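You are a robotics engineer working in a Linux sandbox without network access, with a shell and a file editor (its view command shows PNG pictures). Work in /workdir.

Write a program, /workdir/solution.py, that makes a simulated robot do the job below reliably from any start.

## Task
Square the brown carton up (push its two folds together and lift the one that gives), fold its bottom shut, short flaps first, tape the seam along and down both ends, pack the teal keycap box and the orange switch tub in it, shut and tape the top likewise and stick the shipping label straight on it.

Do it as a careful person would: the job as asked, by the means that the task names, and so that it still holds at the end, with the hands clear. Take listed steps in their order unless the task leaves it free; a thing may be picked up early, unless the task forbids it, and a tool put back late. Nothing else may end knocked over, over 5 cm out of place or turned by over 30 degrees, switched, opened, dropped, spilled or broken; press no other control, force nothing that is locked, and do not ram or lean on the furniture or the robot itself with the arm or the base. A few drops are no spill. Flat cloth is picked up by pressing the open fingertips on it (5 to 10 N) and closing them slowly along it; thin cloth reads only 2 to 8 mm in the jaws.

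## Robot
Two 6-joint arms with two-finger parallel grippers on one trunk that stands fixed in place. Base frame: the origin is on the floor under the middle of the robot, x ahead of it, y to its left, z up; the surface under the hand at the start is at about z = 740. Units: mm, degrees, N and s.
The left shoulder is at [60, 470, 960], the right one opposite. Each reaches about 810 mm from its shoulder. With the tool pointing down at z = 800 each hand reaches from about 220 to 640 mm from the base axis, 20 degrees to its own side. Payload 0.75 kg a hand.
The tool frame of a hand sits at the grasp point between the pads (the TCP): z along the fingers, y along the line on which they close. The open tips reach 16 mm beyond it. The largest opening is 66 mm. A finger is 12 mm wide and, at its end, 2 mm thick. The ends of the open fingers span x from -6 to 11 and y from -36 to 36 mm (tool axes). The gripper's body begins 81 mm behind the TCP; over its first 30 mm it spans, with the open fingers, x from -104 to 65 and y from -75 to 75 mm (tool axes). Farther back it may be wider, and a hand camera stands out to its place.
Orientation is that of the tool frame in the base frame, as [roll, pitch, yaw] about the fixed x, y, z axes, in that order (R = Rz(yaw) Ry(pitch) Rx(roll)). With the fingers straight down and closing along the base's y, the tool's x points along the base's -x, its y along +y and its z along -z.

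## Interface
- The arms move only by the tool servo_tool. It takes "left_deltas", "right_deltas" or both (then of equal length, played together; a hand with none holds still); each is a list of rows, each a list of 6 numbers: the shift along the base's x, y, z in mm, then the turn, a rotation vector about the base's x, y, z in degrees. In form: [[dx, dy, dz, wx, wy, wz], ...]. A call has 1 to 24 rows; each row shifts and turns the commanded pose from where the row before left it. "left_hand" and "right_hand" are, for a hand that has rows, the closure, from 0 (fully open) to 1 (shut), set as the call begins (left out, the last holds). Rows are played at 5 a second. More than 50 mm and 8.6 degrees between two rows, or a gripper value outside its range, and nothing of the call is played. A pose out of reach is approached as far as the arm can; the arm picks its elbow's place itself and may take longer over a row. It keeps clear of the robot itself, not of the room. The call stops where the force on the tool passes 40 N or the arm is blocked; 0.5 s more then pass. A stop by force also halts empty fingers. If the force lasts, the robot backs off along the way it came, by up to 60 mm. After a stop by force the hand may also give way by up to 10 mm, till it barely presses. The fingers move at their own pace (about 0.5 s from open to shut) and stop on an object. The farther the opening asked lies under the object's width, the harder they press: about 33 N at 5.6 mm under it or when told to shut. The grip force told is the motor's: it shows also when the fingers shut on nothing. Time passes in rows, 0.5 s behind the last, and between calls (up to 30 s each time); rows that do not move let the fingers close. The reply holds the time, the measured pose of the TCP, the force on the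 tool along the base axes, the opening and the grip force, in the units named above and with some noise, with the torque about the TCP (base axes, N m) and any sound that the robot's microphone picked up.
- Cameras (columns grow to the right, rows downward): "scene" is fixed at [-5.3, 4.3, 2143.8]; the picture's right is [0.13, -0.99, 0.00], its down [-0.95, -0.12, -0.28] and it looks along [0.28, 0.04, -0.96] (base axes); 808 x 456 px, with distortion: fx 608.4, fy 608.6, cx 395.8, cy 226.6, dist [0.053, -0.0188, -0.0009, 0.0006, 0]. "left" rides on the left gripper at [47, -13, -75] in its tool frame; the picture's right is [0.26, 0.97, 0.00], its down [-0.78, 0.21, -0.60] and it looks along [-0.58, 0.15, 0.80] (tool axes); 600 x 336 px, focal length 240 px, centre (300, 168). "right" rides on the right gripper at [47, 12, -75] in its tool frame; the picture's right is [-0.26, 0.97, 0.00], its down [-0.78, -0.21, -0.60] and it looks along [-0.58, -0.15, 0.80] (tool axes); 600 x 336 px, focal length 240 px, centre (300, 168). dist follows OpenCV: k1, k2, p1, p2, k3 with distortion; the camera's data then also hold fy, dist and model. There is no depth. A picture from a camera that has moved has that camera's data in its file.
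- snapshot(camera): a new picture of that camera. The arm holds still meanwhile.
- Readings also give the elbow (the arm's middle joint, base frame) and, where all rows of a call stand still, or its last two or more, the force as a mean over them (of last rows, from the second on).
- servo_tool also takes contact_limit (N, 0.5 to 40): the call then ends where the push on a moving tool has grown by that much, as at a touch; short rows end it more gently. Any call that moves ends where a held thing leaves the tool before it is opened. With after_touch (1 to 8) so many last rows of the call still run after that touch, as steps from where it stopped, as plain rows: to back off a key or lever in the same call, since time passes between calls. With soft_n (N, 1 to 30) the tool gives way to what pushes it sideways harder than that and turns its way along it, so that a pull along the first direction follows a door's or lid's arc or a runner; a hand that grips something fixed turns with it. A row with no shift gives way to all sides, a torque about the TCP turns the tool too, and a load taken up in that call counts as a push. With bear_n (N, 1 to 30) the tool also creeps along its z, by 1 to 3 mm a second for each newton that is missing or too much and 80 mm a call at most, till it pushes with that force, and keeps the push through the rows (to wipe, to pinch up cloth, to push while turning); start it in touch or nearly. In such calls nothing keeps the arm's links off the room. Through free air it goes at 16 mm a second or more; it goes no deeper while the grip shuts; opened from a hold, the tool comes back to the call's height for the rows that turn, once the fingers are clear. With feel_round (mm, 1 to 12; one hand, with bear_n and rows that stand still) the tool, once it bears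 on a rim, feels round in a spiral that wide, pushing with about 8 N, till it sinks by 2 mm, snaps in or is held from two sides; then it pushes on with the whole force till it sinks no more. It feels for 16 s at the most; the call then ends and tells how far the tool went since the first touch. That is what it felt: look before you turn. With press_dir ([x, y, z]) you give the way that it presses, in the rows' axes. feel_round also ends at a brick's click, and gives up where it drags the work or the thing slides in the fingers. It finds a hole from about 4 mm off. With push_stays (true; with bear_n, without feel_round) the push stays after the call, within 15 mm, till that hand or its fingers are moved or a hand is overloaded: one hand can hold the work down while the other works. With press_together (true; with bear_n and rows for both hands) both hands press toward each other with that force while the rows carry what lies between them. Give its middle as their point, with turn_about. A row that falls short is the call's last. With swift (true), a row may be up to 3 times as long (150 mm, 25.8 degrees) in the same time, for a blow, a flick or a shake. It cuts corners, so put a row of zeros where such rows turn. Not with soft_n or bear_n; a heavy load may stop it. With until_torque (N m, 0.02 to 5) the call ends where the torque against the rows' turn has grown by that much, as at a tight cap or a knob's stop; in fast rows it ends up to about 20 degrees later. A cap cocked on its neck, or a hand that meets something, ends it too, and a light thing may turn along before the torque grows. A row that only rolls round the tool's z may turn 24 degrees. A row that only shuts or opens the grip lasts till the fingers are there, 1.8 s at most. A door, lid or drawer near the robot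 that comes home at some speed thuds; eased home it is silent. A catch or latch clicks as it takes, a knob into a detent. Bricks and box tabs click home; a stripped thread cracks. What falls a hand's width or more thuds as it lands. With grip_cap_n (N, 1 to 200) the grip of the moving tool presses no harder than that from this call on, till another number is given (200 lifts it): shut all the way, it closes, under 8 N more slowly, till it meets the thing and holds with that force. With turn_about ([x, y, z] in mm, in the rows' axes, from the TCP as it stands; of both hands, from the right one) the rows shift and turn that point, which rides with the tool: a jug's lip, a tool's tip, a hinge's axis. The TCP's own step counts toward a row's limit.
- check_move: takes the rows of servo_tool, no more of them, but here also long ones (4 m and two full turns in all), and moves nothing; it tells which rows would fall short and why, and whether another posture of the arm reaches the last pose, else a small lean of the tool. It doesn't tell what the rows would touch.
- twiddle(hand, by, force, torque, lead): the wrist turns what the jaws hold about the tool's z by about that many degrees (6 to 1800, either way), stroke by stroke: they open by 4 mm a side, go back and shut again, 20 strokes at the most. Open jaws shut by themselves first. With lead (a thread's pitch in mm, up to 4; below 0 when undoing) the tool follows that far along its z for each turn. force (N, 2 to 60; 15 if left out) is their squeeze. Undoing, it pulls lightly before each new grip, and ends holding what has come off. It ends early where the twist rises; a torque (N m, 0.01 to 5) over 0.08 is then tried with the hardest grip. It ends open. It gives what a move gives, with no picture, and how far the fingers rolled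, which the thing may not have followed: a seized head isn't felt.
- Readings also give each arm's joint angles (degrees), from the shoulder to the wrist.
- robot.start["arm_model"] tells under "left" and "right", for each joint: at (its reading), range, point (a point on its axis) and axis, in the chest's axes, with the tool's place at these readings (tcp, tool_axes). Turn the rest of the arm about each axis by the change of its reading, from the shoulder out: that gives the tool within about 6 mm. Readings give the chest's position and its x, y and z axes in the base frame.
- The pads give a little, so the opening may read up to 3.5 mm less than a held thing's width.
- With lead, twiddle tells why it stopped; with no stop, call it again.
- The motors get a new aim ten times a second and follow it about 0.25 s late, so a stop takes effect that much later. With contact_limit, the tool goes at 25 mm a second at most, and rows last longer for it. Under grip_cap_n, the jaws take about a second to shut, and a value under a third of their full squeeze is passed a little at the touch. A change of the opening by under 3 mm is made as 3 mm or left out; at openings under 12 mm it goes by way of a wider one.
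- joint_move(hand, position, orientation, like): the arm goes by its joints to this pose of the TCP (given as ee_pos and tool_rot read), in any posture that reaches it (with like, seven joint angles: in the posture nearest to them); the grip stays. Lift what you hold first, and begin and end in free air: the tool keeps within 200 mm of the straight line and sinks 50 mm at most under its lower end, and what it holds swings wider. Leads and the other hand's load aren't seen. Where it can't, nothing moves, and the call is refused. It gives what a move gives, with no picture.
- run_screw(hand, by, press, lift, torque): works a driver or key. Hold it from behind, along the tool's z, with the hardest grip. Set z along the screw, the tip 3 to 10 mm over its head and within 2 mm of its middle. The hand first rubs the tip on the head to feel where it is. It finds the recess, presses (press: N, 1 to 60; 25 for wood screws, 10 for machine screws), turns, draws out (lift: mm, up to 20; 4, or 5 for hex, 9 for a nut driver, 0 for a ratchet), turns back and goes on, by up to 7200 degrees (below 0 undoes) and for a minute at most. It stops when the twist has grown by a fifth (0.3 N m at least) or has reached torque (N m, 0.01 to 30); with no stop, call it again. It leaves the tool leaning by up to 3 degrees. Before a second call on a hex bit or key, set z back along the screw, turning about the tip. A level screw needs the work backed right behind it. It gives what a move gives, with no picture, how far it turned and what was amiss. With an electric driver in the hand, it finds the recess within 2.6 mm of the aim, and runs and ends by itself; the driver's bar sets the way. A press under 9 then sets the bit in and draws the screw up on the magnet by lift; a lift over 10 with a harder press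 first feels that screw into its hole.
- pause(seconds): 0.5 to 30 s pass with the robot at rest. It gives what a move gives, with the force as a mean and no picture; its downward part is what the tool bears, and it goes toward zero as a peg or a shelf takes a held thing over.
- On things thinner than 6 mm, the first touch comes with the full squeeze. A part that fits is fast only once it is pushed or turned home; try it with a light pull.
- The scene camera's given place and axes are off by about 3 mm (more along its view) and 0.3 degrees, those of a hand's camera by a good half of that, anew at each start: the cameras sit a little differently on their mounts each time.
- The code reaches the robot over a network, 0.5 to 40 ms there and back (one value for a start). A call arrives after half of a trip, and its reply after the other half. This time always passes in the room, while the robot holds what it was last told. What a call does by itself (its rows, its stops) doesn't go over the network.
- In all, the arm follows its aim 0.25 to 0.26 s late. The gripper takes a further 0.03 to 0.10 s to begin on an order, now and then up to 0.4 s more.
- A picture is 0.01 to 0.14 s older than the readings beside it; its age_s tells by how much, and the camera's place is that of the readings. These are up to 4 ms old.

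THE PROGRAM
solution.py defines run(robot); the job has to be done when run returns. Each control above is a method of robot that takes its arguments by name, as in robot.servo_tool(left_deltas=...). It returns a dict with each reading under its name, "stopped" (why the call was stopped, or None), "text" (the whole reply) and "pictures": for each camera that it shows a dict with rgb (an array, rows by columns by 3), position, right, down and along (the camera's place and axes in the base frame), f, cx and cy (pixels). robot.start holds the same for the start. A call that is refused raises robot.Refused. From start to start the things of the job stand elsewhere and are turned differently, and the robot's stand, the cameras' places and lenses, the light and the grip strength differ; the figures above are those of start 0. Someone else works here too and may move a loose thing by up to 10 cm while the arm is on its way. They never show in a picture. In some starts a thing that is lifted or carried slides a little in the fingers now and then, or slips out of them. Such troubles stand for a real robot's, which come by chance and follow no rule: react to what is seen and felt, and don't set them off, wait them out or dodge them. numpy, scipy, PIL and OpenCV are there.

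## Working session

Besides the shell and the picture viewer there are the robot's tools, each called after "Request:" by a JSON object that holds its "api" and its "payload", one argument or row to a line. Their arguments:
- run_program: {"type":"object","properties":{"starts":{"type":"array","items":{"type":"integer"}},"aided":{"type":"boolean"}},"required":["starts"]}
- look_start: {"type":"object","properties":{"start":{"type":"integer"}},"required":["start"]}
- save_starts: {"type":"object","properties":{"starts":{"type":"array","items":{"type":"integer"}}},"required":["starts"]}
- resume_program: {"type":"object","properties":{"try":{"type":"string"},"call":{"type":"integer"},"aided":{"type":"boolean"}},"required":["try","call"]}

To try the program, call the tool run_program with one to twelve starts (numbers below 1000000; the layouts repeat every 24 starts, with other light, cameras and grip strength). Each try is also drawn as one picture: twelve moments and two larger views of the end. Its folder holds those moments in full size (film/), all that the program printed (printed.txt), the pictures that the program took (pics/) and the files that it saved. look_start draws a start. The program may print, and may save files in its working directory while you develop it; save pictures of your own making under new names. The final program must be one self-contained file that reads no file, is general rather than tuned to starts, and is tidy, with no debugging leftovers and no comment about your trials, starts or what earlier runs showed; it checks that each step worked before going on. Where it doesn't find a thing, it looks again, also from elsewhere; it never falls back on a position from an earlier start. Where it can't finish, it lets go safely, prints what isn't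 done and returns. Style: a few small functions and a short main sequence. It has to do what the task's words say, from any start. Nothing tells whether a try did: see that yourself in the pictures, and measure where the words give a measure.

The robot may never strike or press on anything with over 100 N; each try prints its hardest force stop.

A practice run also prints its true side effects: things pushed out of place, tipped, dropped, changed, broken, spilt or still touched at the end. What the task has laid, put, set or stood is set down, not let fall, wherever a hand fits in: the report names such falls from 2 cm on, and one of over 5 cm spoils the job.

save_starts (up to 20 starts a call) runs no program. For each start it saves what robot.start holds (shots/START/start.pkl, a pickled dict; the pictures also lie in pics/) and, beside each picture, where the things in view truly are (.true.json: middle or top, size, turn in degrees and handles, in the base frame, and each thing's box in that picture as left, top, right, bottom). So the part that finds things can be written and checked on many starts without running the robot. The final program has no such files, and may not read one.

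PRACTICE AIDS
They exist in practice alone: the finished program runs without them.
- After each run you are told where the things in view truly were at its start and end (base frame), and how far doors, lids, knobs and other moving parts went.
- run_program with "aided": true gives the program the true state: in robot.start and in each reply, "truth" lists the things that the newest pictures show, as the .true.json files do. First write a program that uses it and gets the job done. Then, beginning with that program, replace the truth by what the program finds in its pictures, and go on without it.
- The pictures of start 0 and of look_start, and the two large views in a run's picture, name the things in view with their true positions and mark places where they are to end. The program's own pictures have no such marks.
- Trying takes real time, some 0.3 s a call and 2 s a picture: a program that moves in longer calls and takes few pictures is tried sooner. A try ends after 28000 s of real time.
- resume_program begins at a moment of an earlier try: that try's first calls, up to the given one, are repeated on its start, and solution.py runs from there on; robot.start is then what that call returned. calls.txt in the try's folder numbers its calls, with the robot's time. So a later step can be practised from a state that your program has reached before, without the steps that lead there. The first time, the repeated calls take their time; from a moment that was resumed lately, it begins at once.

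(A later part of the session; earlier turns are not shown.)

```bash
cd /workdir && cat s2/g_tape.py s2/h_main.py
```

```text
# ---------------------------------------------------------------- taping

def gun_grasp(slant):
    """The left hand on the tape gun's handle. Fingers that lie slantwise across it are not pried apart so easily."""
    return pose((-38, -17, 15), rot_y(-slant) @ aim(-UP, (0, -1, 0))) @ pose((0, 0, -9))


ROLLER, NOSE, SLANT = vec(142, -51, 30), vec(148, 0, 0), 44
FIRST_GRASP, GUN_GRASP = gun_grasp(0), gun_grasp(SLANT)
GUN_SHAPE = ([(35 + 40 * cos(a), 8 + 40 * sin(a), z, 15) for a in range(0, 360, 36) for z in (14, 44)]
             + [(x, -18, 29, 18) for x in (-140, -110, -80)] + [(142, -51, z, 13) for z in (12, 46)])

# For each way that a fallen gun may lie: where it can be held, and how it is led from there until it lies right.
HANDLES = {GUN: vec((-70, -120), -18, 32), ON_EDGE: vec((25, -25), 0, 32), OVERTURNED: vec((-32, -36), 0, 29)}
RIGHTING = {GUN: np.eye(4)[None], ON_EDGE: tip_at(vec(0, -25, 0), rot_x(vec(0, 25, 50)), vec(0, -25, 0)),
            OVERTURNED: pose(vec((0, 0, 75, 145, 220, 220), 0, (280, 247, 244, 222, 176, 0)))}

NEAR_END, FAR_END = (-1, 1), (1, 56)  # the end walls: which side they are on, and how the gun leans there
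LEG = 44  # how far the roller goes down them

# Between the end walls: where the roller is (x, z), how the gun leans, and how hard it presses down.
ONTO_THE_TOP = [(-126, 2, -4, 0), (-126, 26, -4, 0), (-94, 26, -4, 0), (-92, 10, -4, 9)]
ALONG_THE_TOP = [(-75, 9, 0, 12), (-25, 10, 9, 17), (40, 10, 10, 17), (85, 10, 11, 17)]
OFF_THE_TOP = [(100, 10, 22, 13), (112, 12, 42, 3), (133, 4, 56, 0), (133, -19, 56, 0)]


def gun_pose(x, z, lean):
    """The hanging gun in the frame of the carton's top, with its roller at x and z."""
    return tip_at(vec(x, 0, z), aim((0, 1, 0), (-cos(lean), 0, sin(lean))), ROLLER)


WAITING = shifted(gun_pose(-145, 35, -4), (0, 90, 0))
STROKE = np.array([WAITING, *(gun_pose(*at) for at in ((-140, 20, -4), (-125, -50, -14), (40, 12, 8), (130, 0, 66), (130, -50, 66), (150, -50, 35), (155, 30, 10)))])


def holding_choices(arm):
    """Ways for the open right hand to press both long flaps shut, clear of the gun at the near end.

    The fingers come down well across the seam, so that neither gets in between the flaps, and only then turn."""
    x, tilt, way = combinations((35, 50, 65), (37, 44), (38, 44))
    poses = np.stack([tip_at(vec(x, 0, up), rot_z(np.minimum(way, most)) @ rot_y(180 - tilt))
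                      for up, most in ((65, 24), (26, 24), (16, 90), (0, 90), (65, 90))], 1)
    gun = gun_pose(-85, 15, -4)
    return poses[hand_gaps(arm, poses[:, -2:], [block(gun, (-153, -60, 0), (150, 60, 58))] + hand_blocks(gun @ GUN_GRASP, 22), OPEN) > 8]


def holding_margins(rig, tops):
    """The margins of these ways on some tops. The robot stops where the right forearm comes near the hand with the gun."""
    poses = tops[:, None, None] @ holding_choices(rig.right)
    elbow, wrist, _ = chain(-1, joints(-1, poses[:, :, -2:]))
    forearm = apply(inverse(tops)[:, None], np.linspace(elbow, wrist, 8))
    other_hand = [part for at in ((-120, -55, 0), (-120, -15, 0), (-90, 20, -4)) for part in hand_blocks(gun_pose(*at) @ GUN_GRASP, OPEN)]
    return np.minimum(margins(rig, rig.right, poses, opening=OPEN), distances(forearm, other_hand).min((0, 3)) - 66)


def taping_scores(rig, sites):
    top = rig.carton.top
    needs = [reaching(rig, rig.left, raised(STROKE, top)[None] @ GUN_GRASP, held=in_tool(GUN_GRASP, GUN_SHAPE), opening=22),
             lambda sites: holding_margins(rig, raised(sites, top))]
    return site_scores(sites, needs, crampedness(rig, sites) + remoteness(sites, 395, 30, 46, 6))


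def elbow_room(rig):
    """A point of the table round which the gun can be turned."""
    return vec(rig.edge / 2 + 290, 415, TABLE)


def rising_way(rig, grip, grasp=GUN_GRASP):
    """From a grip on the lying gun: poses in which it turns slantwise in the fingers, and those in which it swings upright.

    The gun's nose stays on the table until it nearly hangs."""
    shares = np.linspace(0, 1, 7)
    tipped = grip @ inverse(FIRST_GRASP) @ tip_at(NOSE, rot_y(SLANT * shares), NOSE)
    slanting = tipped @ stepped(FIRST_GRASP, difference(FIRST_GRASP, grasp) * shares[:, None])
    way = -np.sign(joints(1, grip)[5])
    end = vec(*elbow_room(rig)[:2] - (0, 10 * way), 125 * way - 8, 65)
    x, y, yaw, tilt = np.linspace((*origin(tipped[-1])[:2], end[2] + wrap(yaw_of(tipped[0]) - end[2]), SLANT), end, 9)[1:].T
    swinging = pose(vec(x, y, TABLE + NOSE[0] * sin(tilt) - 2), rot_z(yaw) @ rot_y(tilt)) @ grasp
    return list(slanting), [*swinging, pose((*end[:2], TABLE + 185), rot_z(end[2]) @ rot_y(75)) @ grasp]


def hold_gun(rig, grasp):
    rig.gun_grasp = grasp
    rig.left.hold(in_tool(grasp, GUN_SHAPE), 4.0, apply(inverse(grasp), (20, 0, 28)), apply(inverse(grasp), ROLLER))


def gun_grip(arm, place):
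    """The hand on the lying gun, twisted as little as the wrist allows."""
    twists = np.arange(-14, 15, 2)
    choices = place @ pose(origin(FIRST_GRASP), rot_z(twists) @ FIRST_GRASP[:3, :3])
    return choices[(np.abs(twists) + 99 * (arm.room(arm.joints(choices)) < 6)).argmin()]


def raise_gun(rig):
    arm = rig.left
    grip, = approach(rig, arm, GUN, lambda place: [gun_grip(arm, place)], 50)
    take_hold(rig, arm, GUN, grip)
    hold_gun(rig, GUN_GRASP)
    del rig.places[GUN]
    slanting, swinging = rising_way(rig, grip)
    rig.follow({arm: slanting}, step=10, grip_cap_n=6)
    rig.move({arm: arm.target}, grip_cap_n=200)
    rig.follow({arm: swinging}, step=20, turn=5, batch=12)
    check_grip(arm, GUN)


def lower_gun(rig):
    arm, way = rig.left, np.concatenate(rising_way(rig, gun_grip(rig.left, rig.gun_home), rig.gun_grasp))[::-1]
    misses = [norm(difference(arm.pose, T) * (1, 1, 1, 3, 3, 3)) for T in way]
    if min(misses) > 90:
        travel(rig, {arm: way[0]})
    rig.follow({arm: list(way[np.argmin(misses) * (min(misses) <= 90):])}, step=15, turn=4, batch=12, grip_cap_n=200)
    let_go(rig, arm, 50)


def gun_can_rise(rig):
    arm = rig.left
    q = arm.joints(np.concatenate(rising_way(rig, gun_grip(arm, rig.places[GUN]))))
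    spheres = np.r_[hand_spheres(arm, 50), in_tool(GUN_GRASP, GUN_SHAPE)]
    log('can rise', arm.room(q).min().round(), gaps(arm, q, spheres, surroundings(rig, [GUN])[1:] + rig.carton.blocks()).round())  # DEV
    return arm.room(q).min() > 0 and gaps(arm, q, spheres, surroundings(rig, [GUN])[1:] + rig.carton.blocks()).min() > -5


def tug_gun(rig, name):
    """Draw the stray gun by its handle to where there is room, and lay it the right way up."""
    arm = rig.left
    point, lean, tilt, spin = combinations((0, 1), (0, -18, 18, -32, 32), (0, -20, 20, -40, 40), (0, 180))
    grasps = pose(HANDLES[name][point], rot_x(lean) @ rot_y(180 + tilt) @ rot_z(spin))

    def plan(place):
        drawn = shifted(place, (elbow_room(rig) - apply(place, HANDLES[name][1] + (95, 0, 0))) * (1, 1, 0))
        choices = np.insert(np.array([place, *(drawn @ RIGHTING[name])]) @ grasps[:, None], 1, place @ grasps @ HOVER, 1)
        around = rig.carton.blocks() + [block(place, *box) for box in THINGS[name].boxes[1:]]
        return best_poses(rig, arm, choices, [around] * 2, 56, [name], cost=np.abs(lean) / 3 + np.abs(tilt) / 10)

    pick, _, *way = approach(rig, arm, name, plan, 56)
    take_hold(rig, arm, name, pick)
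    del rig.places[name]
    rig.follow({arm: way}, step=12, turn=4, batch=12, grip_cap_n=10 if name == OVERTURNED else 200)
    withdraw(rig)


def fetch_gun(rig):
    """Lift the gun until it hangs, from wherever it is."""
    for _ in range(4):
        name = seek(rig, GUN)
        if name == GUN and gun_can_rise(rig):
            return raise_gun(rig)
        tug_gun(rig, name)
    raise Failed("the tape gun lies where it cannot be lifted")


def put_gun_back(rig):
    """Lay the tape gun where it was at first. If it has slipped out of the fingers, fetch it."""
    park(rig, rig.right)
    for _ in range(3):
        if len(rig.left.held):
            lower_gun(rig)
        if seek(rig, GUN) == GUN and norm(difference(rig.gun_home, rig.places[GUN]) * (1, 1, 1, 2, 2, 2)) < 40:
            return
        fetch_gun(rig)
    raise Failed("the tape gun does not go back to its place")


def fit_gun(hand_pose, views):
    """The hand's pose on the gun, which may have slid and turned in the fingers, and how well that fits the views."""
    def grasps(p):
        return pose(origin(GUN_GRASP) + p[..., 3:], rot_y(-p[..., 0]) @ rot_x(p[..., 1]) @ rot_z(p[..., 2]) @ GUN_GRASP[:3, :3])

    def model(p):
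        return placed(hand_pose @ inverse(grasps(p)), dashed(*GUN_UNDERSIDE)), None

    fits = [fit(views, model, (turn, 0, 0, 0, 0, 0), (12, 5, 4, 12, 8, 12), ((0, 3, 4, 5), range(6))) for turn in (-25, -10, 5)]
    best, quality = max(fits, key=lambda found: found[1])
    return grasps(best), quality


def measure_gun(rig):
    """Where the hand is on the hanging gun, as the other hand's camera shows it."""
    arm, frame = rig.left, rig.carton.frame
    travel(rig, {arm: frame @ WAITING @ GUN_GRASP})
    gun, views = arm.pose @ inverse(GUN_GRASP), []
    for ways in (range(140, 161, 5), range(80, 101, 5)):
        views += views_from(rig, {rig.right: vantage(rig, rig.right, apply(gun, (40, 0, 29)), 270, (55, 65, 75), ways)})[1:]
    grasp, quality = fit_gun(arm.pose, views)
    gun_note(rig, grasp, quality)  # DEV
    if quality < 0.2:
        raise Failed("the tape gun does not show in the hand")
    hold_gun(rig, grasp)


def hold_flaps(rig):
    """Press both long flaps shut with the open right hand."""
    arm, carton = rig.right, rig.carton
    above, *landing, T, _ = carton.frame @ holding_choices(arm)[pick_best(arm, holding_margins(rig, carton.frame[None])[0])]
    travel(rig, {arm: above}, OPEN)
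    rig.move({arm: raised(above, -10)})
    rig.settle(arm)
    rig.follow({arm: [(down, -3 * UP) for down in landing]}, step=6, turn=4)
    rig.move({arm: (T, -24 * UP)}, step=6, grips={arm: 60})
    shut = Carton(carton.frame, carton.top, carton.skew, [90] * 4).sought([View(rig), View(rig, arm), View(rig, rig.left)])
    if not shut or abs(origin(arm.pose)[2] - origin(T)[2]) > 10:
        raise Failed("the long flaps do not press shut")
    lengthwise = apply(inverse(carton.frame), origin(shut.frame))[0]  # the hands hide the ends, so this shows poorly
    carton.frame = shut.frame @ pose((-np.clip(0.8 * lengthwise, -10, 10), 0, 0))
    return T


def press(rig, arm, points, obstacles, force, tilts=(10, 20, 30, 40)):
    """Press on some points in turn with the shut fingertips, and stay on the last."""
    axes = best_axes(rig, arm, lambda axes: [tip_at(point + up * UP, axes) for up in (0, 40) for point in points[::3]],
                     [obstacles] * 2 * len(points[::3]), tilts)
    travel(rig, {arm: tip_at(points[0] + 40 * UP, axes)}, 0)
    for point in points:
        rig.follow({arm: [raised(arm.target, 15)] * (point is not points[0]) + [tip_at(point + 12 * UP, axes)]})
        rig.move({arm: (tip_at(point, axes), -force * UP)}, step=6)


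class Roller:
    """Leads the roller of the gun in the left hand over the carton. Tape only sticks where it presses with some 5 N.

    Pushing on an end wall pries the gun askew in the fingers. Their opening tells how far, and the hand makes up for it."""

    def __init__(self, rig):
        self.rig, self.snug, self.shift = rig, rig.left.opening, 0

    def grasp(self, side):
        pried = side * np.interp(self.rig.left.opening - self.snug, (0.1, 0.5, 1.2, 2.4, 4), (0, 3.5, 6.5, 9, 11))
        return pose(origin(self.rig.gun_grasp), rot_z(pried) @ self.rig.gun_grasp[:3, :3])

    def place(self, side=0):
        return apply(inverse(self.rig.carton.frame) @ self.rig.left.pose @ inverse(self.grasp(side)), ROLLER) - (self.shift, 0, 0)

    def lead(self, x, z, lean, down=0, onward=0, step=6, side=0):
        """Go to a place and push down and along the seam. Returns where the roller has come to."""
        rig = self.rig
        rig.heard = ""
        rig.move({rig.left: pushing(rig.carton.frame, gun_pose(x + self.shift, z, lean) @ self.grasp(side), onward, 0, -down)}, step=step)
        tape_note(rig, self.grasp(side), (round(x), z, lean, down, float(onward), rig.heard))  # DEV
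        return self.place(side)

    def press_wall(self, side, lean, z, push):
        """Roll along an end wall. Returns what was heard."""
        self.lead(side * np.clip(side * self.place(side)[0], 110, 128), z, lean, onward=-side * push, side=side)
        return self.rig.heard

    def catch(self, end, heights):
        """Rub on an end wall, harder and harder, until tape is heard to come off the roll. Returns a push that will do."""
        for _ in range(3):
            before = self.place(end[0])[0]
            if "rip" in self.press_wall(*end, heights[0], 4):
                return 5.5
            if abs(self.place(end[0])[0] - before) < 2:
                break
        for push in (4, 5, 6, 7):
            if any("rip" in self.press_wall(*end, z, push) for z in heights):
                return max(push + 0.5, 5.5)
        raise Failed("the tape does not catch on the carton")


def tape_near_end(roller):
    roller.lead(-140, 20, -4, step=15)
    if roller.lead(-130, -LEG, -4, step=15)[2] > 15 - LEG:
        raise Failed("the tape gun does not get down beside the carton")
    push = roller.catch(NEAR_END, (-LEG, 18 - LEG))
    for z in (-LEG, -28, -14):
        roller.press_wall(*NEAR_END, z, push)
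    roller.shift = np.clip(roller.place(-1)[0] + 119, 0, 12)
    roller.press_wall(*NEAR_END, -2, push)
    if [roller.lead(*station) for station in ONTO_THE_TOP][-1][2] < 5:
        raise Failed("the tape gun does not get onto the carton")


def tape_far_end(roller):
    for station in OFF_THE_TOP:
        roller.lead(*station)
    push = roller.catch(FAR_END, (-19, -31))
    for z in (-38, -4 - LEG):
        roller.press_wall(*FAR_END, z, push)
    for lean in (44, 36, 30, 24):
        if "snap" in roller.press_wall(FAR_END[0], lean, -4 - LEG, 4) and lean < 40:
            break
    roller.lead(150, -LEG, 35, step=10)
    roller.lead(155, 30, 10, step=10)


def run_tape(rig):
    """Lay tape up the near end, along the seam and down the far end, and cut it."""
    (left, right), carton, roller = rig.arms, rig.carton, Roller(rig)
    held = hold_flaps(rig)
    tape_near_end(roller)
    rig.move({right: raised(held, 60)}, step=12)
    park(rig, right)
    for station in ALONG_THE_TOP:
        if abs(roller.lead(*station, onward=1, step=10)[2] - 11) > 11:
            raise Failed("the tape gun runs off the seam")
    carton.flaps[:] = 90
    press(rig, right, [apply(carton.frame, (-50, -45, 0))], carton.blocks(range(4)) + arm_blocks(left), 20, (20, 30, 40, 45))
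    tape_far_end(roller)
    rig.move({right: raised(right.pose, 60)})


def tape_contrast(views, carton):
    """For places up the near end, along the seam and down the far end: how much redder they are than the card beside them."""
    x, z = vec(-109, -109, *range(-90, 91, 20), 109, 109), vec(-27, -14, *[0] * 10, -14, -27)
    points = apply(carton.frame, vec(x[:, None], vec(-10, 10, -58, -48, 48, 58), z[:, None] - 1))
    normals, redder, seen = vec(np.sign(x) * (z < 0), 0, z == 0) @ carton.frame[:3, :3].T, 0, 0
    for view in views:
        facing = np.maximum((unit(origin(view.pose) - points[:, 0]) * normals).sum(1) - 0.25, 0) * view.sample(view.free, points).min(1)
        red, _, blue = np.moveaxis(np.log(view.sample(cv2.blur(view.rgb, (3, 3)), points) + 1.0), -1, 0)
        redder, seen = redder + facing * ((red - blue)[:, :2].min(1) - np.median((red - blue)[:, 2:], 1)), seen + facing
    log('tape', np.int32(100 * redder / (seen + 1e-9)), np.round(seen[[0, 1, 6, -2, -1]], 1))  # DEV
    return redder / (seen + 1e-9)


def check_tape(rig):
    """Look at both ends, and from further sides if need be: a gleam can hide the tape."""
    frame, contrast = rig.carton.frame, 0
    for ways in ((25, 35, 45), (60, 70), (-10, 0, 10)):
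        views = views_from(rig, {arm: vantage(rig, arm, apply(frame, (80 * arm.side, 0, -20)), 350, (45, 55),
                                              yaw_of(frame) + 90 + 90 * arm.side + vec(*ways)) for arm in rig.arms})
        rig.carton = rig.carton.sought(views) or rig.carton
        contrast = np.maximum(contrast, tape_contrast(views, rig.carton))
        if contrast.min() > 0.1:
            return
    raise Failed("the tape does not cover the seam and both ends")


def tape_seam(rig):
    fold_long_flaps(rig)
    bring(rig, slide_shut, taping_scores, range(32, 57, 4))
    park(rig, rig.right)
    try:
        fetch_gun(rig)
        measure_gun(rig)
        run_tape(rig)
    except Failed:
        withdraw(rig)
        raise
    finally:
        with contextlib.suppress(Failed):
            persist(rig, put_gun_back, look=False)
        unload(rig)
    check_tape(rig)


# ---------------------------------------------------------------- turning the carton over and packing it

TURNS = np.r_[[0] * 4, np.linspace(0, 180, 9), 180, 180]
TURNING_WAY = pose(vec(0, 0, np.r_[108, 138, 155, 170, [175] * 9, 74, 60]), rot_y(-TURNS))  # frames of the carton's middle


def side_pose(side, gap, spin, tilt):
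    """An open hand against a long wall, in a frame in the middle of the carton."""
    return tip_at(vec(0, side * (75 + gap), 0), rot_y(spin) @ aim((0, -side, 0), (1, 0, 0)) @ rot_y(tilt))


def turning_choices(side):
    spin, tilt = combinations(range(0, 360, 15), (-12, 12))
    stations = [(0, 40, 120), (0, 40, 0), *((i, 0, 0) for i in range(0, len(TURNS), 2)), (-1, 40, 0), (-1, 40, 120)]
    return np.stack([raised(TURNING_WAY[i], up) @ side_pose(side, gap, spin, tilt * cos(TURNS[i])) for i, gap, up in stations], 1), spin, tilt


def turning_scores(rig, sites):
    needs = [reaching(rig, arm, turning_choices(arm.side)[0], opening=OPEN) for arm in rig.arms]
    return site_scores(sites, needs, crampedness(rig, sites, 120) + remoteness(sites, 385, 30, 8, 3))


def turn_over(rig):
    """Take the upside-down carton between both hands by its long walls and turn it end over end."""
    if rig.carton.top == UPRIGHT:
        return
    bring(rig, slide_shut, turning_scores, range(-10, 21, 5))
    site, holds = raised(rig.carton.frame, -UPSIDE_DOWN), {}
    for arm in rig.arms:
        choices, spins, tilts = turning_choices(arm.side)
        best = best_of(rig, arm, site @ choices, (), OPEN)
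        holds[arm] = spins[best], tilts[best]

    def both(i, gap=0, push=0, up=0):
        return {arm: pushing(site, raised(TURNING_WAY[i], up) @ side_pose(arm.side, gap, spin, tilt * cos(TURNS[i])), 0, -arm.side * push, 0)
                for arm, (spin, tilt) in holds.items()}

    travel(rig, poses_of(both(0, 40, up=120)), OPEN)
    rig.follow(together([both(0, 35), both(0, 8)]))
    rig.follow(together([both(0), both(0, push=11)]), step=5)
    rig.follow(together([both(i, push=11) for i in range(1, len(TURNS) - 1)]), step=15, turn=6, batch=12)
    rig.follow(together([both(-1, push=11), both(-1, 6, up=2)]), step=5)
    rig.follow(together([both(-1, 40, up=2), both(-1, 40, up=120)]), step=15)
    rig.carton = Carton(site, UPRIGHT)
    observe(rig)


def spread_long_flaps(rig):
    for _ in range(3):
        if rig.carton.flaps[[LEFT, RIGHT]].max() < -25:
            return
        push_flaps(rig, [Spreading(rig, rig.left, LEFT), Spreading(rig, rig.right, RIGHT)])
        observe(rig)
    raise Failed("the long flaps do not stay spread")


def shows_in_carton(rig, thing):
    views = observe(rig)
    inside = apply(rig.carton.frame, grid((-95, -68), (95, 68), THINGS[thing].patches[0][0, 2] + 5 - UPRIGHT, 4))
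    log('inside', thing, [16 * np.sum(votes(rig, views, [c], inside) > 0.3) for c in ('teal', 'orange')])  # DEV
    return np.sum(votes(rig, views, THINGS[thing].colours[:1], inside) > 0.3) > 10


def pack(rig, thing):
    if not last_seen(rig, thing) and shows_in_carton(rig, thing):
        return
    name, floor = last_seen(rig, thing) or seek(rig, thing), raised(rig.carton.frame, 10 - UPRIGHT)
    if thing == KEYCAPS:
        y, goals = -24, [pose((x, 0, 3), rot_x(-8) @ rot_z(turn)) for x in (-20, 0, 20) for turn in (0, 180)]
    else:
        y, goals = 38, [pose((x, 0, 0), rot_z(turn)) for x in (-25, 0, 25) for turn in range(0, 360, 15)]
    carry(rig, rig.right, name, floor @ shifted(np.array(goals), (0, y, 0)), 120 * UP - y * floor[:3, 1], spare=10)
    del rig.places[name]
    if not shows_in_carton(rig, thing):
        raise Failed(f"the {thing} does not show in the carton")


# ---------------------------------------------------------------- the label

PARCEL = block(np.eye(4), (-109, -79, -UPRIGHT), (109, 79, 0))
HELD_END = vec(-36, 0, 0)  # in the label's frame; this end hangs over the feeder's edge
LABEL_OUTLINE = dashed(vec((-25, 50, 50, -25), (-38, -38, 38, 38), 0))
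LABEL_GOALS = [pose((0, y, 0), rot_z(turn)) for y in (26, -26) for turn in (0, 180)]  # on one long flap, as in the leaflet


def pinches(tilt):
    """Choices for the right hand on the label's end. Once off the feeder, the label lies as it would with no tilt."""
    return np.array([tip_at(HELD_END + (0, y, 0), rot_z(turn) @ rot_y(tilt) @ aim((1, 0, 0), (0, 0, spin)))
                     for y, turns in ((0, (-20, 0, 20)), (-22, (20, 35, 50))) for turn in turns for spin in (1, -1)])


def peeling_choices(rig):
    """For each pinch and some tilts: the hand before the label, on it and with it."""
    on = np.stack([pinches(tilt) for tilt in (25, 30, 35)], 1)
    before = shifted(on, -38 * unit(on[..., :3, 2] * (1, 1, 0.1)))
    return raised(rig.places[LABEL], 75) @ np.stack([before, on, shifted(on, (-32, 0, 80))], 2)


def laying_pose(hold, pitch, angle, up=0, back=0):
    """The hand that holds the label's end at some pitch while the other end lies in its place."""
    return shifted(tip_at(HELD_END, rot_y(pitch), HELD_END) @ hold, (86 - 86 * cos(angle) - back, 0, 86 * sin(angle) + up))


LAYINGS = list(itertools.product(LABEL_GOALS, (30, 38, 46)))


def laying_margins(rig, tops, holds):
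    """For some places of the parcel's top and some holds on the label, the margins of each goal and pitch."""
    stations = (50, 35), (45,), (28,), (10,), (10, 0, 40), (10, 50, 60)
    choices = np.stack([np.stack([goal @ laying_pose(holds, pitch, *at) for at in stations], 1) for goal, pitch in LAYINGS], 1)
    above = hand_gaps(rig.right, choices, [PARCEL], 14)
    awkward = [4 * (origin(goal)[1] < 0) for goal, _ in LAYINGS]  # for the left hand, which pins the label
    return np.minimum(margins(rig, rig.right, tops[:, None, None, None] @ choices, opening=14), 4 * above) - awkward


def peeling_margins(rig, tops):
    choices = peeling_choices(rig)
    beside = hand_gaps(rig.right, inverse(tops)[:, None, None, None] @ choices, [PARCEL], 14)
    return np.minimum(margins(rig, rig.right, choices, opening=14, but=[LABEL]), beside - 6)


def pinch_margins(rig, tops):
    return np.minimum(peeling_margins(rig, tops).max(2), laying_margins(rig, tops, pinches(0)).max(2))


def labelling_scores(rig, sites):
    here = raised(rig.carton.frame, -UPRIGHT)
    return site_scores(sites, [lambda sites: pinch_margins(rig, raised(sites, UPRIGHT))],
                       crampedness(rig, sites) + remoteness(sites, *origin(here)[:2], yaw_of(here), 2))


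def take_label(rig):
    """Peel the label off its feeder."""
    arm, at, top = rig.right, origin(raised(rig.places[LABEL], 75)), rig.carton.frame[None]
    locate(rig, LABEL, views_from(rig, {arm: vantage(rig, arm, at, 230, (0, 15, 30))}))
    pinch = pick_best(arm, pinch_margins(rig, top)[0])
    before, pinching, peeled = peeling_choices(rig)[pinch, peeling_margins(rig, top)[0, pinch].argmax()]
    travel(rig, {arm: raised(before, 40)}, 22)
    rig.move({arm: before})
    rig.settle(arm)
    rig.move({arm: pinching}, step=6)
    rig.settle(arm)
    rig.grip({arm: 0})
    rig.label_hold = pinches(0)[pinch]
    arm.hold(in_tool(rig.label_hold, [(x, 0, -10, 35) for x in (0, 30)]))
    rig.move({arm: peeled}, step=6, batch=4)


def measure_label(rig):
    """Where the hand is on the label, which sags and may have turned in the fingers."""
    (left, right), hold = rig.arms, rig.label_hold
    label = right.pose @ inverse(hold)
    views = views_from(rig, {left: vantage(rig, left, origin(label), 260, (25, 35, 45), range(-150, -89, 15))})

    def slips(p):
        return tip_at(HELD_END + vec(p[..., 0], p[..., 1], 0), rot_y(p[..., 2]) @ rot_x(p[..., 3]) @ rot_z(p[..., 4]), HELD_END)

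    fits = [fit(views, lambda p: (placed(label @ slips(p), LABEL_OUTLINE), None), (0, 0, sag, 0, 0), (6, 6, 10, 10, 12), [range(5)])
            for sag in (0, 10, 25)]
    best, quality = max(fits, key=lambda found: found[1])
    log('label in hand', best, round(quality, 2))  # DEV
    if quality < 0.2:
        right.hold()
        raise Failed("the label does not show in the fingers")
    rig.label_hold = inverse(slips(best * (1, 1, 0, 1, 1))) @ hold
    return best[2]


def lay_label(rig):
    """Lay the label down from its free end, pin it with the other hand and let go."""
    left, right = rig.arms

    def plan():
        return LAYINGS[pick_best(right, laying_margins(rig, rig.carton.frame[None], rig.label_hold[None])[0, 0])]

    def laying(*at):
        return rig.carton.frame @ goal @ laying_pose(rig.label_hold, pitch, *at)

    goal, pitch = plan()
    hover_over_carton(rig, laying(50, 35))
    sag = np.clip(measure_label(rig), 0, 20)
    goal, pitch = plan()
    travel(rig, {right: laying(50, 35)})
    touching = pitch + sag
    rig.move({right: laying(touching, 14)})
    rig.settle(right)
    rig.follow({right: [laying(angle, 0, back) for angle, back in zip(np.linspace(touching, 10, 4), range(4))]}, step=5, batch=4)
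    held, away = right.target, [laying(10, 0, 40), laying(10, 50, 60)]
    right.hold()
    press(rig, left, [apply(rig.carton.frame @ goal, (28, 0, 0))], rig.carton.blocks(range(4)) + hand_blocks(held), 8)
    rig.grip({right: 12})
    rig.move({right: away[0]}, step=5)
    rig.move({right: away[1]})
    rig.move({left: raised(left.target, 40)})


def label_on_carton(rig):
    """The label's pose on the carton's top; None if it is not there."""
    views, at = observe(rig), origin(rig.carton.frame)
    return find(rig, views, LABEL, at[:2] - 80, at[:2] + 80, at[2] - 77)


def rub_label(rig, label):
    spots = [(0, 0), (-38, 0), (-38, 26), (0, 26), (38, 26), (38, 0), (38, -26), (0, -26), (-38, -26)]
    park(rig, rig.right)
    press(rig, rig.left, [apply(label, (x, y, 77)) for x, y in spots], rig.carton.blocks(range(4)), 8)
    rig.move({rig.left: raised(rig.left.target, 60)})


def stick_label(rig):
    if not len(rig.right.held) and label_on_carton(rig) is None:
        bring(rig, slide_shut, labelling_scores, range(0, 49, 8))
        take_label(rig)
    if len(rig.right.held):
        lay_label(rig)
    label = label_on_carton(rig)
    if label is None:
        raise Failed("the label is not on the carton")
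    rub_label(rig, label)
    skew = wrap(yaw_of(label) - yaw_of(rig.carton.frame), 180)
    log('label', origin(inverse(rig.carton.frame) @ label).round(), round(skew, 1))  # DEV
    if abs(skew) > 6:
        print("Not done as asked: the label sits askew.")


# ---------------------------------------------------------------- the job

def clear_table(rig):
    names = [last_seen(rig, thing) or seek(rig, thing) for thing in (KEYCAPS, TUB)]
    for y, name in sorted((origin(rig.places[name])[1], name) for name in names):
        if y > ASIDE:
            set_aside(rig, name)
    park(rig, rig.right)


def fold_flaps(rig):
    tuck_short_flaps(rig)
    fold_long_flaps(rig)


def fill(rig):
    bring_to_folding(rig)
    spread_long_flaps(rig)
    pack(rig, KEYCAPS)
    pack(rig, TUB)


STEPS = [(survey, "finding the things"), (clear_table, "making room"), (square_up, "squaring the carton up"),
         (stand_up, "standing it on end"), (fold_flaps, "folding its bottom shut"), (tape_seam, "taping its bottom"),
         (turn_over, "turning it upright"), (fill, "packing it"), (fold_flaps, "folding its top shut"),
         (tape_seam, "taping its top"), (stick_label, "sticking the label on")]


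def run(robot):
    rig = Rig(robot)
    for number, (step, _) in enumerate(STEPS):
        try:
            persist(rig, step)
        except Failed as trouble:
            print(f"Stopped because {trouble}. Not done: {', '.join(name for _, name in STEPS[number:])}.")
            break
    for step in (unload, park):
        with contextlib.suppress(Failed):
            persist(rig, step, look=False)
```

```bash
cd /workdir && cat s2/b_arm.py s2/c_plan.py; cat off.py t_t.py t_g2.py
```

```text
# ---------------------------------------------------------------- moving the soft arms

SAG = vec(.8, .16, .165, .6, .3, 3.2)  # degrees that a joint yields per N m
PLAY = vec(.25, .08, .32, .22, .15, .28)  # degrees that friction holds a joint back
PLAY_BY_LOAD = vec(0, .08, .055, 0, .05, 0)
OPEN = 66


def camera_pose(data):
    u, _, vt = np.linalg.svd(np.stack([data["right"], data["down"], data["along"]], 1))
    return pose(data["position"], u @ vt)


class Arm:
    """One arm: its readings, its calibration, what it holds and what it was last told."""

    def __init__(self, name, side, reply):
        self.name, self.side = name, side
        self.offsets, self.mount = np.zeros(6), np.eye(4)
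        self.trim, self.lean = np.zeros(6), np.zeros(6)
        self.push, self.adrift = np.zeros(3), False
        self.hold()
        self.read(reply)
        self.aim = self.q
        self.command = self.command_for(self.q)
        self.eye = inverse(self.reading) @ camera_pose(reply["pictures"][name])

    def hold(self, spheres=(), weight=0.0, weight_at=(0, 0, 0), push_at=(0, 0, 0)):
        """Note what the hand holds: its shape, its weight and where it pushes with it (tool frame)."""
        self.held, self.weight, self.weight_at, self.push_at = np.reshape(spheres, (-1, 4)), weight, weight_at, push_at

    def read(self, reply):
        axes = Rotation.from_euler("xyz", reply[self.name + "_tool_rot"], degrees=True).as_matrix()
        self.reading = pose(reply[self.name + "_ee_pos"], axes)
        self.q = joints(self.side, self.reading, reply[self.name + "_joint angles"][5] < 0)
        self.opening = reply[self.name + "_grip_width"]

    @property
    def pose(self):
        return forward(self.side, self.q + self.offsets)

    @property
    def posture(self):
        return self.aim + self.offsets

    @property
    def target(self):
        return forward(self.side, self.posture)

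    def joints(self, T):
        return joints(self.side, T, self.aim[4] < 0)

    def room(self, posture):
        return room(posture - self.offsets)

    def torques(self, q):
        """The torques that the arm's weight, its load and its push put on the joints."""
        elbow, wrist, T = chain(self.side, q + np.array([-np.eye(6), np.eye(6)]) / 2)
        lifting = (7.6 * elbow + 8.1 * wrist + 4.4 * origin(T) + self.weight * apply(T, self.weight_at)) @ UP
        before, after = lifting + apply(T, self.push_at) @ self.push
        return (before - after) / 1000 / np.radians(1)

    def command_for(self, q):
        """The pose to command so that the joints come to read q."""
        self.lean = np.clip(self.lean + (q - self.aim) / 0.3, -1, 1)
        self.aim, torques = q, self.torques(q)
        return forward(self.side, q - SAG * torques + (PLAY + PLAY_BY_LOAD * np.abs(torques)) * self.lean + self.trim)

    def leg(self, T, by_joints, count):
        """Evenly spaced postures on the way to the pose T."""
        if self.room(self.joints(T)) < min(0, room(self.aim) - 1):
            log(self.joints(T))  # DEV
            raise Failed(f"the {self.name} arm does not reach {origin(T).round()}")
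        shares = np.linspace(0, 1, count + 1)[:, None]
        if by_joints:
            return self.posture + (self.joints(T) - self.posture) * shares
        return self.joints(stepped(self.target, difference(self.target, T) * shares))

    def rows_needed(self, T, push, by_joints, step, turn):
        poses = forward(self.side, self.leg(T, by_joints, 6))
        parts = 6 * np.array([difference(a, b) for a, b in zip(poses, poses[1:])])
        return int(max(norm(parts[:, :3]).max() / step, norm(parts[:, 3:]).max() / turn, norm(push - self.push) / 4) + .99)

    def commands(self, T, push, by_joints, count):
        found = []
        for q, self.push in zip(self.leg(T, by_joints, count)[1:], np.linspace(self.push, push, count + 1)[1:]):
            found.append(self.command_for(q - self.offsets))
        return found


class Rig:
    """Both arms, and what is known of the table. All poses given to it are true poses."""

    def __init__(self, robot):
        self.robot = robot
        self.left, self.right = self.arms = Arm("left", 1, robot.start), Arm("right", -1, robot.start)
        self.scene_mount, self.gains = np.eye(4), {}
        self.edge, self.furniture, self.clutter, self.places, self.carton = None, [], None, {}, None
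        self.heard, self.gun_home, self.gun_grasp, self.label_hold = "", None, None, None

    def other(self, arm):
        return self.right if arm is self.left else self.left

    def ask(self, control, **arguments):
        try:
            reply = getattr(self.robot, control)(**arguments)
        except self.robot.Refused as refusal:
            raise Failed(f"the robot refused a move: {refusal}")
        for arm in self.arms:
            arm.read(reply)
        self.heard += reply["text"].partition("heard:")[2].partition("\n")[0]
        note(self, reply, arguments)  # DEV
        return reply

    def wait(self, seconds=0.5):
        self.ask("pause", seconds=seconds)

    def play(self, commands, grips=None, batch=24, **options):
        """Send lists of commanded poses, one pose a row."""
        hands = {arm.name + "_hand": 1 - opening / OPEN for arm, opening in (grips or {}).items()}
        for first in range(0, len(next(iter(commands.values()))), batch):
            rows = {arm: rows_between([arm.command] + poses[first:first + batch]) for arm, poses in commands.items()}
            reply = self.ask("servo_tool", **{arm.name + "_deltas": rows[arm].tolist() for arm in rows}, **hands, **options)
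            if reply["stopped"] or "out of reach" in reply["text"]:
                for arm in rows:
                    arm.command, arm.aim, arm.push, arm.adrift = arm.reading, arm.q, np.zeros(3), True
                    if f"({arm.name} hand): the held thing left" in (reply["stopped"] or ""):
                        arm.hold()
                why = reply["stopped"] or reply["text"].partition("as far as the arm can: ")[2]
                raise Failed(f"a move fell short: {why.split(';')[0].split(' (the')[0]}")
            for arm in rows:
                for row in rows[arm]:
                    arm.command = stepped(arm.command, row)

    def follow(self, paths, step=25.0, turn=5.0, by_joints=False, **options):
        """Lead the arms through their lists of poses, in straight lines or by their joints.

        A pose may come paired with the force that the tool is to exert there."""
        commands = {arm: [] for arm in paths}
        before = {arm: (arm.aim, arm.push) for arm in paths}
        try:
            for goals in zip(*paths.values()):
                goals = {arm: goal if isinstance(goal, tuple) else (goal, np.zeros(3)) for arm, goal in zip(paths, goals)}
                count = max(1, *(arm.rows_needed(*goal, by_joints, step, turn) for arm, goal in goals.items()))
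                for arm, goal in goals.items():
                    commands[arm] += arm.commands(*goal, by_joints, count)
        except Failed:
            for arm in paths:
                arm.aim, arm.push = before[arm]
            raise
        self.play(commands, **options)

    def move(self, targets, **options):
        self.follow({arm: [goal] for arm, goal in targets.items()}, **options)

    def grip(self, openings):
        self.play({arm: [arm.command] for arm in openings}, openings)

    def settle(self, *arms):
        """In free air, trim the commands until the tools are at their targets."""
        for _ in range(3):
            off = [arm for arm in arms if norm(difference(arm.pose, arm.target) * [1, 1, 1, 1.5, 1.5, 1.5]) > 1.2]
            for arm in off:
                error = np.where(np.abs(arm.aim - arm.q) > 0.08, arm.aim - arm.q, 0)
                arm.lean, arm.trim = np.where(error, np.sign(error), arm.lean), np.clip(arm.trim + error, -1.2, 1.2)
            if off:
                self.play({arm: [arm.command_for(arm.aim)] for arm in off})

    def jump(self, arm, posture):
        """Have the robot itself go to a nearby posture. This passes a straight wrist, and finds the command again after a stop."""
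        aim, command = arm.aim, arm.command_for(posture - arm.offsets)
        arm.aim = aim
        self.ask("joint_move", hand=arm.name, position=origin(command).tolist(), like=np.insert(posture, 2, 0).tolist(),
                 orientation=Rotation.from_matrix(command[:3, :3]).as_euler("xyz", True).tolist())
        arm.aim, arm.command, arm.adrift = posture - arm.offsets, command, False


def rows_between(poses):
    rows = np.array([difference(a, b) for a, b in zip(poses, poses[1:])])
    return np.round(rows / np.maximum(1, np.maximum(norm(rows[:, :3]) / 49.5, norm(rows[:, 3:]) / 8.5))[:, None], 3)


# ---------------------------------------------------------------- keeping clear

TIP = vec(2.5, 0, 16)


def block(T, low, high):
    """An obstacle: the box between two corners in the frame T."""
    return T @ pose(np.add(low, high) / 2), np.abs(np.subtract(high, low)) / 2


def bar(a, b, radius):
    return block(pose(a, aim(b - a, (0.1, 1, 0.2))), (-radius, -radius, -radius), (radius, radius, norm(b - a) + radius))


def hand_blocks(T, opening=0):
    wide = opening / 2 + 22
    return [block(T, (-20, -wide, -73), (20, wide, 0)), block(T, (-22, -77, -97), (22, 77, -71)),
            block(T, (0, -28, -97), (65, 28, -68)), block(T, (-124, -26, -145), (0, 26, -92)),
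            block(T, (-42, -42, -230), (42, 42, -97))]


def arm_blocks(arm):
    elbow, wrist, T = chain(arm.side, arm.q + arm.offsets)
    held = [block(T, sphere[:3] - sphere[3], sphere[:3] + sphere[3]) for sphere in arm.held]
    return [bar(shoulder(arm.side), elbow, 50), bar(elbow, wrist, 40)] + hand_blocks(T, arm.opening) + held


def hand_spheres(arm, opening):
    """Spheres (x, y, z, radius) that cover the hand, but for its fingertips."""
    finger = [(7, 4, -6, 6), (11, 9, -24, 10), (16, 13, -44, 13), (10, 13, -62, 14)]
    spheres = [(i * x, j * (y + opening / 2), z, r) for x, y, z, r in finger for i in (1, -1) for j in (1, -1)]
    spheres += [(x, y, -84, 15) for x in (-9, 9) for y in (-62, -31, 0, 31, 62)]
    spheres += [(30, -13 * arm.side, -85, 10), (51, -13 * arm.side, -82, 14), (-50, 0, -124, 14), (-80, 0, -122, 24),
                (-102, 0, -112, 24), (-12, 0, -120, 36), (0, 0, -160, 42), (0, 0, -200, 42)]
    return np.array(spheres, float)


def distances(points, blocks):
    """How far each point is from the nearest block."""
    least = np.full(points.shape[:-1], 999.0)
    for T, half in blocks:
        x, y, z = np.moveaxis(np.abs((points - origin(T)) @ T[:3, :3]) - half, -1, 0)
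        outside = np.sqrt(np.maximum(x, 0) ** 2 + np.maximum(y, 0) ** 2 + np.maximum(z, 0) ** 2)
        least = np.minimum(least, outside + np.minimum(np.maximum(np.maximum(x, y), z), 0))
    return least


def gaps(arm, q, spheres, blocks, weights=1.0):
    """The least gap that postures leave between the blocks and the forearm or some spheres on the hand."""
    elbow, wrist, T = chain(arm.side, q)
    forearm = distances(np.linspace(wrist, elbow, 6), blocks).min(0) - 35
    return np.minimum(forearm, ((distances(apply(T, spheres[:, :3]), blocks) - spheres[:, 3]) * weights).min(-1))


def surroundings(rig, but=()):
    """The furniture and the things on the table, without the carton."""
    things = [block(T, *box) for name, T in rig.places.items() if name not in but for box in THINGS[name].boxes]
    return rig.furniture + things


def margins(rig, arm, choices, obstacles=(), opening=0, but=(), flipped=False, held=()):
    """For lists of tool poses, how clear each keeps of the joints' ends and of the obstacles, less some for strain.

    obstacles holds a list of further blocks for each of the first poses of a list."""
    q, spheres = joints(arm.side, choices, flipped), np.r_[hand_spheres(arm, opening), np.reshape(held, (-1, 4))]
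    weights = np.ones(len(spheres))
    weights[:16] = 90 / (16 - spheres[:16, 2])  # a small gap will do near the fingertips
    score = np.minimum(3 * arm.room(q).min(-1) - 12, 20)
    reached = (score > -7.5) & (np.abs(np.diff(q, axis=-2)) < 120).all((-1, -2))
    for i, near in itertools.zip_longest(range(choices.shape[-3]), obstacles, fillvalue=[]):
        score[reached] = np.minimum(score[reached], gaps(arm, q[reached, i], spheres, surroundings(rig, but) + near, weights))
    return np.where(reached, score - np.abs(np.abs(q[..., 3:]) - vec(0, 60, 0)).max(-2).sum(-1) / 60, -999)


def hand_gaps(arm, choices, obstacles, opening):
    """For lists of tool poses, how clear the hand itself keeps of some obstacles."""
    spheres = hand_spheres(arm, opening)
    return (distances(apply(choices, spheres[:, :3]), obstacles) - spheres[:, 3]).min((-1, -2))


def pick_best(arm, scores):
    plan_note(arm, scores)  # DEV
    if scores.max() < -40:
        raise Failed(f"the {arm.name} hand cannot get to where it is needed")
    return scores.argmax()


def best_of(rig, arm, choices, *details, cost=0.0):
    """The number of the list of tool poses with the best margin."""
    return pick_best(arm, margins(rig, arm, np.asarray(choices), *details) - cost)


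def best_poses(rig, arm, choices, *details, **more):
    return choices[best_of(rig, arm, choices, *details, **more)]


def tip_at(point, axes, tip=TIP):
    return pose(point - axes @ tip, axes)


def leaning(*tilts):
    """Tool axes that lean every way and are rolled every way."""
    tilt, way, spin = combinations(tilts, range(0, 360, 15), range(0, 360, 30))
    return rot_z(way) @ rot_y(180 - tilt) @ rot_z(spin)


def best_axes(rig, arm, poses_for, obstacles, tilts):
    """The best way to lean the shut hand, for the list of poses that poses_for makes of tool axes."""
    axes = leaning(*tilts)
    return axes[best_of(rig, arm, np.stack(poses_for(axes), 1), obstacles)]


def route(rig, arm, goal, opening):
    """Postures on a short and clear way to a posture, and the gap by which that way is worse than its ends."""
    blocks = surroundings(rig) + arm_blocks(rig.other(arm)) + (rig.carton.blocks() if rig.carton else [])
    spheres = np.r_[hand_spheres(arm, opening), arm.held, [(2, -opening / 2, 10, 7), (2, opening / 2, 10, 7)]]
    start, ends = arm.posture, forward(arm.side, np.array([arm.posture, goal]))
    wanted = min(20, gaps(arm, np.array([start, goal]), spheres, blocks).min() - 1)
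    for count, lift, stray in ((1, 0, 0), (30, 120, 0), (60, 220, 12), (150, 280, 30)):
        chance = np.random.default_rng(count)
        lifted = arm.joints(shifted(ends, chance.uniform((-.3, -.3, 0), (.3, .3, 1), (count, 2, 3)) * lift))
        middle = lifted.mean(1) + chance.normal(0, stray, (count, 6)) * vec(1, 1, 1, .5, .5, .5)
        ways = np.stack(np.broadcast_arrays(start, lifted[:, 0], middle, lifted[:, 1], goal), 1)
        q = np.linspace(ways[:, :-1], ways[:, 1:], 9 if lift else 16)
        clear = gaps(arm, q, spheres, blocks)
        reached = arm.room(q[..., 1:, :]).min((0, 2)) > min(3, arm.room(np.array([start, goal])).min() - 1)
        reached &= q[..., 2].min((0, 2)) > min(start[2], goal[2], 45) - 3
        worst = np.where(reached, clear.min((0, 2)) - wanted, -99)
        cost = np.abs(np.diff(ways, axis=1)).sum(1) @ vec(1, 1, 1, 1, 1, .3) / 20 + np.maximum(25 - clear, 0).mean((0, 2))
        best = (cost - 20 * np.minimum(worst, 0)).argmin()
        if worst[best] >= 0:
            break
    return ways[best, 1:] if lift else [goal], min(worst[best], 0) + max(wanted - 4, 0)


def travel(rig, goals, opening=None):
    """Bring each arm in turn to its pose, round whatever is in the way, and set the fingers meanwhile."""
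    waiting = list(goals)
    for _ in range(2 * len(goals)):
        arm = waiting.pop(0)
        width = opening[arm] if isinstance(opening, dict) else opening
        way, margin = route(rig, arm, arm.joints(goals[arm]), max(width or 0, arm.opening))
        route_note(arm, way, margin)  # DEV
        if margin < -6 or waiting and gaps(arm, way[-1], hand_spheres(arm, OPEN), arm_blocks(waiting[0])) < 10:
            waiting.append(arm)
            continue
        arm.trim = np.zeros(6)
        rig.follow({arm: list(forward(arm.side, np.array(way)))}, by_joints=True, step=40, turn=7.5,
                   grips=None if width is None else {arm: width})
        if arm.adrift:
            rig.jump(arm, arm.posture)
        if not waiting:
            return
    raise Failed(f"the {waiting[0].name} arm finds no clear way")
# offline helpers on the new sources
import pickle,glob,sys,time,types
for f in sorted(glob.glob('/workdir/s2/[a-x]_*.py')): exec(compile(open(f).read(),f,'exec'))
from mont import mont
np.set_printoptions(suppress=True, linewidth=200, precision=1)
log=print
def note(*a): pass
keep=plan_note=route_note=find_note=carton_note=note
def fake_rig():
    r=types.SimpleNamespace(start=pickle.load(open('/workdir/shots/0/start.pkl','rb'))); return Rig(r)
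def views_of(path,rig,sel=None):
    out=[]; P=pickle.load(open(path if path.endswith('pkl') else path+'/dump.pkl','rb'))['pics']
    for p in (P if sel is None else [P[i] for i in sel]):
        v=View.__new__(View); v.pose,v.focal,v.centre,v.dist,v.name=p['pose'],p['focal'],p['centre'],p['dist'],p['cam']
        v.rgb=p['rgb'] if p['rgb'].ndim==3 else cv2.imdecode(p['rgb'],1)
        v.arm={'left':rig.left,'right':rig.right}.get(v.name); v.truth=p['truth']; v.cache={}; v.call=p['call']; v.extra=p
        for a in rig.arms: a.q=p['q'][a.name] if 'q' in p else joints(a.side,p['tools'][a.name]); a.opening=p['opening'][a.name]
        if '066' in path and len(out)<19:
            for a,(o,m) in zip(rig.arms,pickle.load(open(path+'/cal.pkl','rb'))[0]): a.q=a.q+o
        v.free=v.free_of_arms(rig); out.append(v)
    return out
def draw(v,dashes=None,col=(0,255,0),im=None,mask=True):
    if im is None:
        im=(255*(v.rgb[...,::-1]/255.)**.75).astype(np.uint8).copy()
        if mask: im[(v.free-cv2.erode(v.free,np.ones((3,3))))>0]=(0,0,255)
    if dashes is not None:
        for a in v.project(dashes.mean(1)):
            if np.abs(a).max()<2000: cv2.circle(im,tuple(np.rint(a).astype(int)),1,col,-1)
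    return im
def true_place(T,name):
    if name==FLAT: t=T['brown carton inside']; return level(*t['top'][:2],t['yaw'])@pose((75,40,0))
    t=T[{KEYCAPS:'teal keycap box',TUB:'orange switch tub',GUN:'blue tape gun',LABEL:'shipping label'}[name]]
    return level(*t['centre'][:2],t['yaw']+90*(name==LABEL))
from off import *
rig=fake_rig(); o=[]; sighting.__globals__["find_note"]=lambda rig,name,match,*a: print("m%.2f"%match,end=" ")
for d,idx,good in (('runs/104_start47',(29,30,31,32,33,34,35,36),TUB),('runs/103_start22',(27,28,29,30,31,32,33,34),KEYCAPS),('runs/104_start47',(29,30,31,32,33,34,35,36),KEYCAPS),('runs/104_start47',(19,20,21,22),TUB),('runs/104_start44',(19,20,21,22),TUB),('runs/104_start43',(19,20,21,22),KEYCAPS)):
    st=pickle.load(open(sorted(glob.glob(d+'/state_*.pkl'),key=lambda f:float(f[:-4].split('_')[-1]))[0],'rb')); rig.gains=st['rig']['gains']
    V=views_of(d,rig,idx); print(d,good,[(t['centre'],t['yaw'],t['tilt']) for t in V[0].truth if good in t['name']])
    for n in range(2,len(V)+1,2):
        t=time.time(); S=[sighting(rig,V[:n],name,(200,-520)) for name in WAYS_TO_LIE[good]]
        print('  ',n,' | '.join('%.2f %s %d'%(q,origin(T)[:2].round(),yaw_of(T)) for q,T in S),round(time.time()-t,1))
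from off import *
sighting.__globals__["find_note"]=lambda rig,name,match,*a: print("m%.2f"%match,end=" ")
for s in (24,26,27,29,37,41,42,43,44,45,46,47):
    d='runs/104_start%d'%s; rig=fake_rig()
    st=pickle.load(open(sorted(glob.glob(d+'/state_*.pkl'),key=lambda f:float(f[:-4].split('_')[-1]))[0],'rb')); rig.gains=st['rig']['gains']
    V=views_of(d,rig,[19,20]); q,T=sighting(rig,V,GUN,(200,-520)); print(s,round(q,2),origin(T).round(),round(yaw_of(T)),origin(st['rig']['gun_home']).round(),round(yaw_of(st['rig']['gun_home'])))
```

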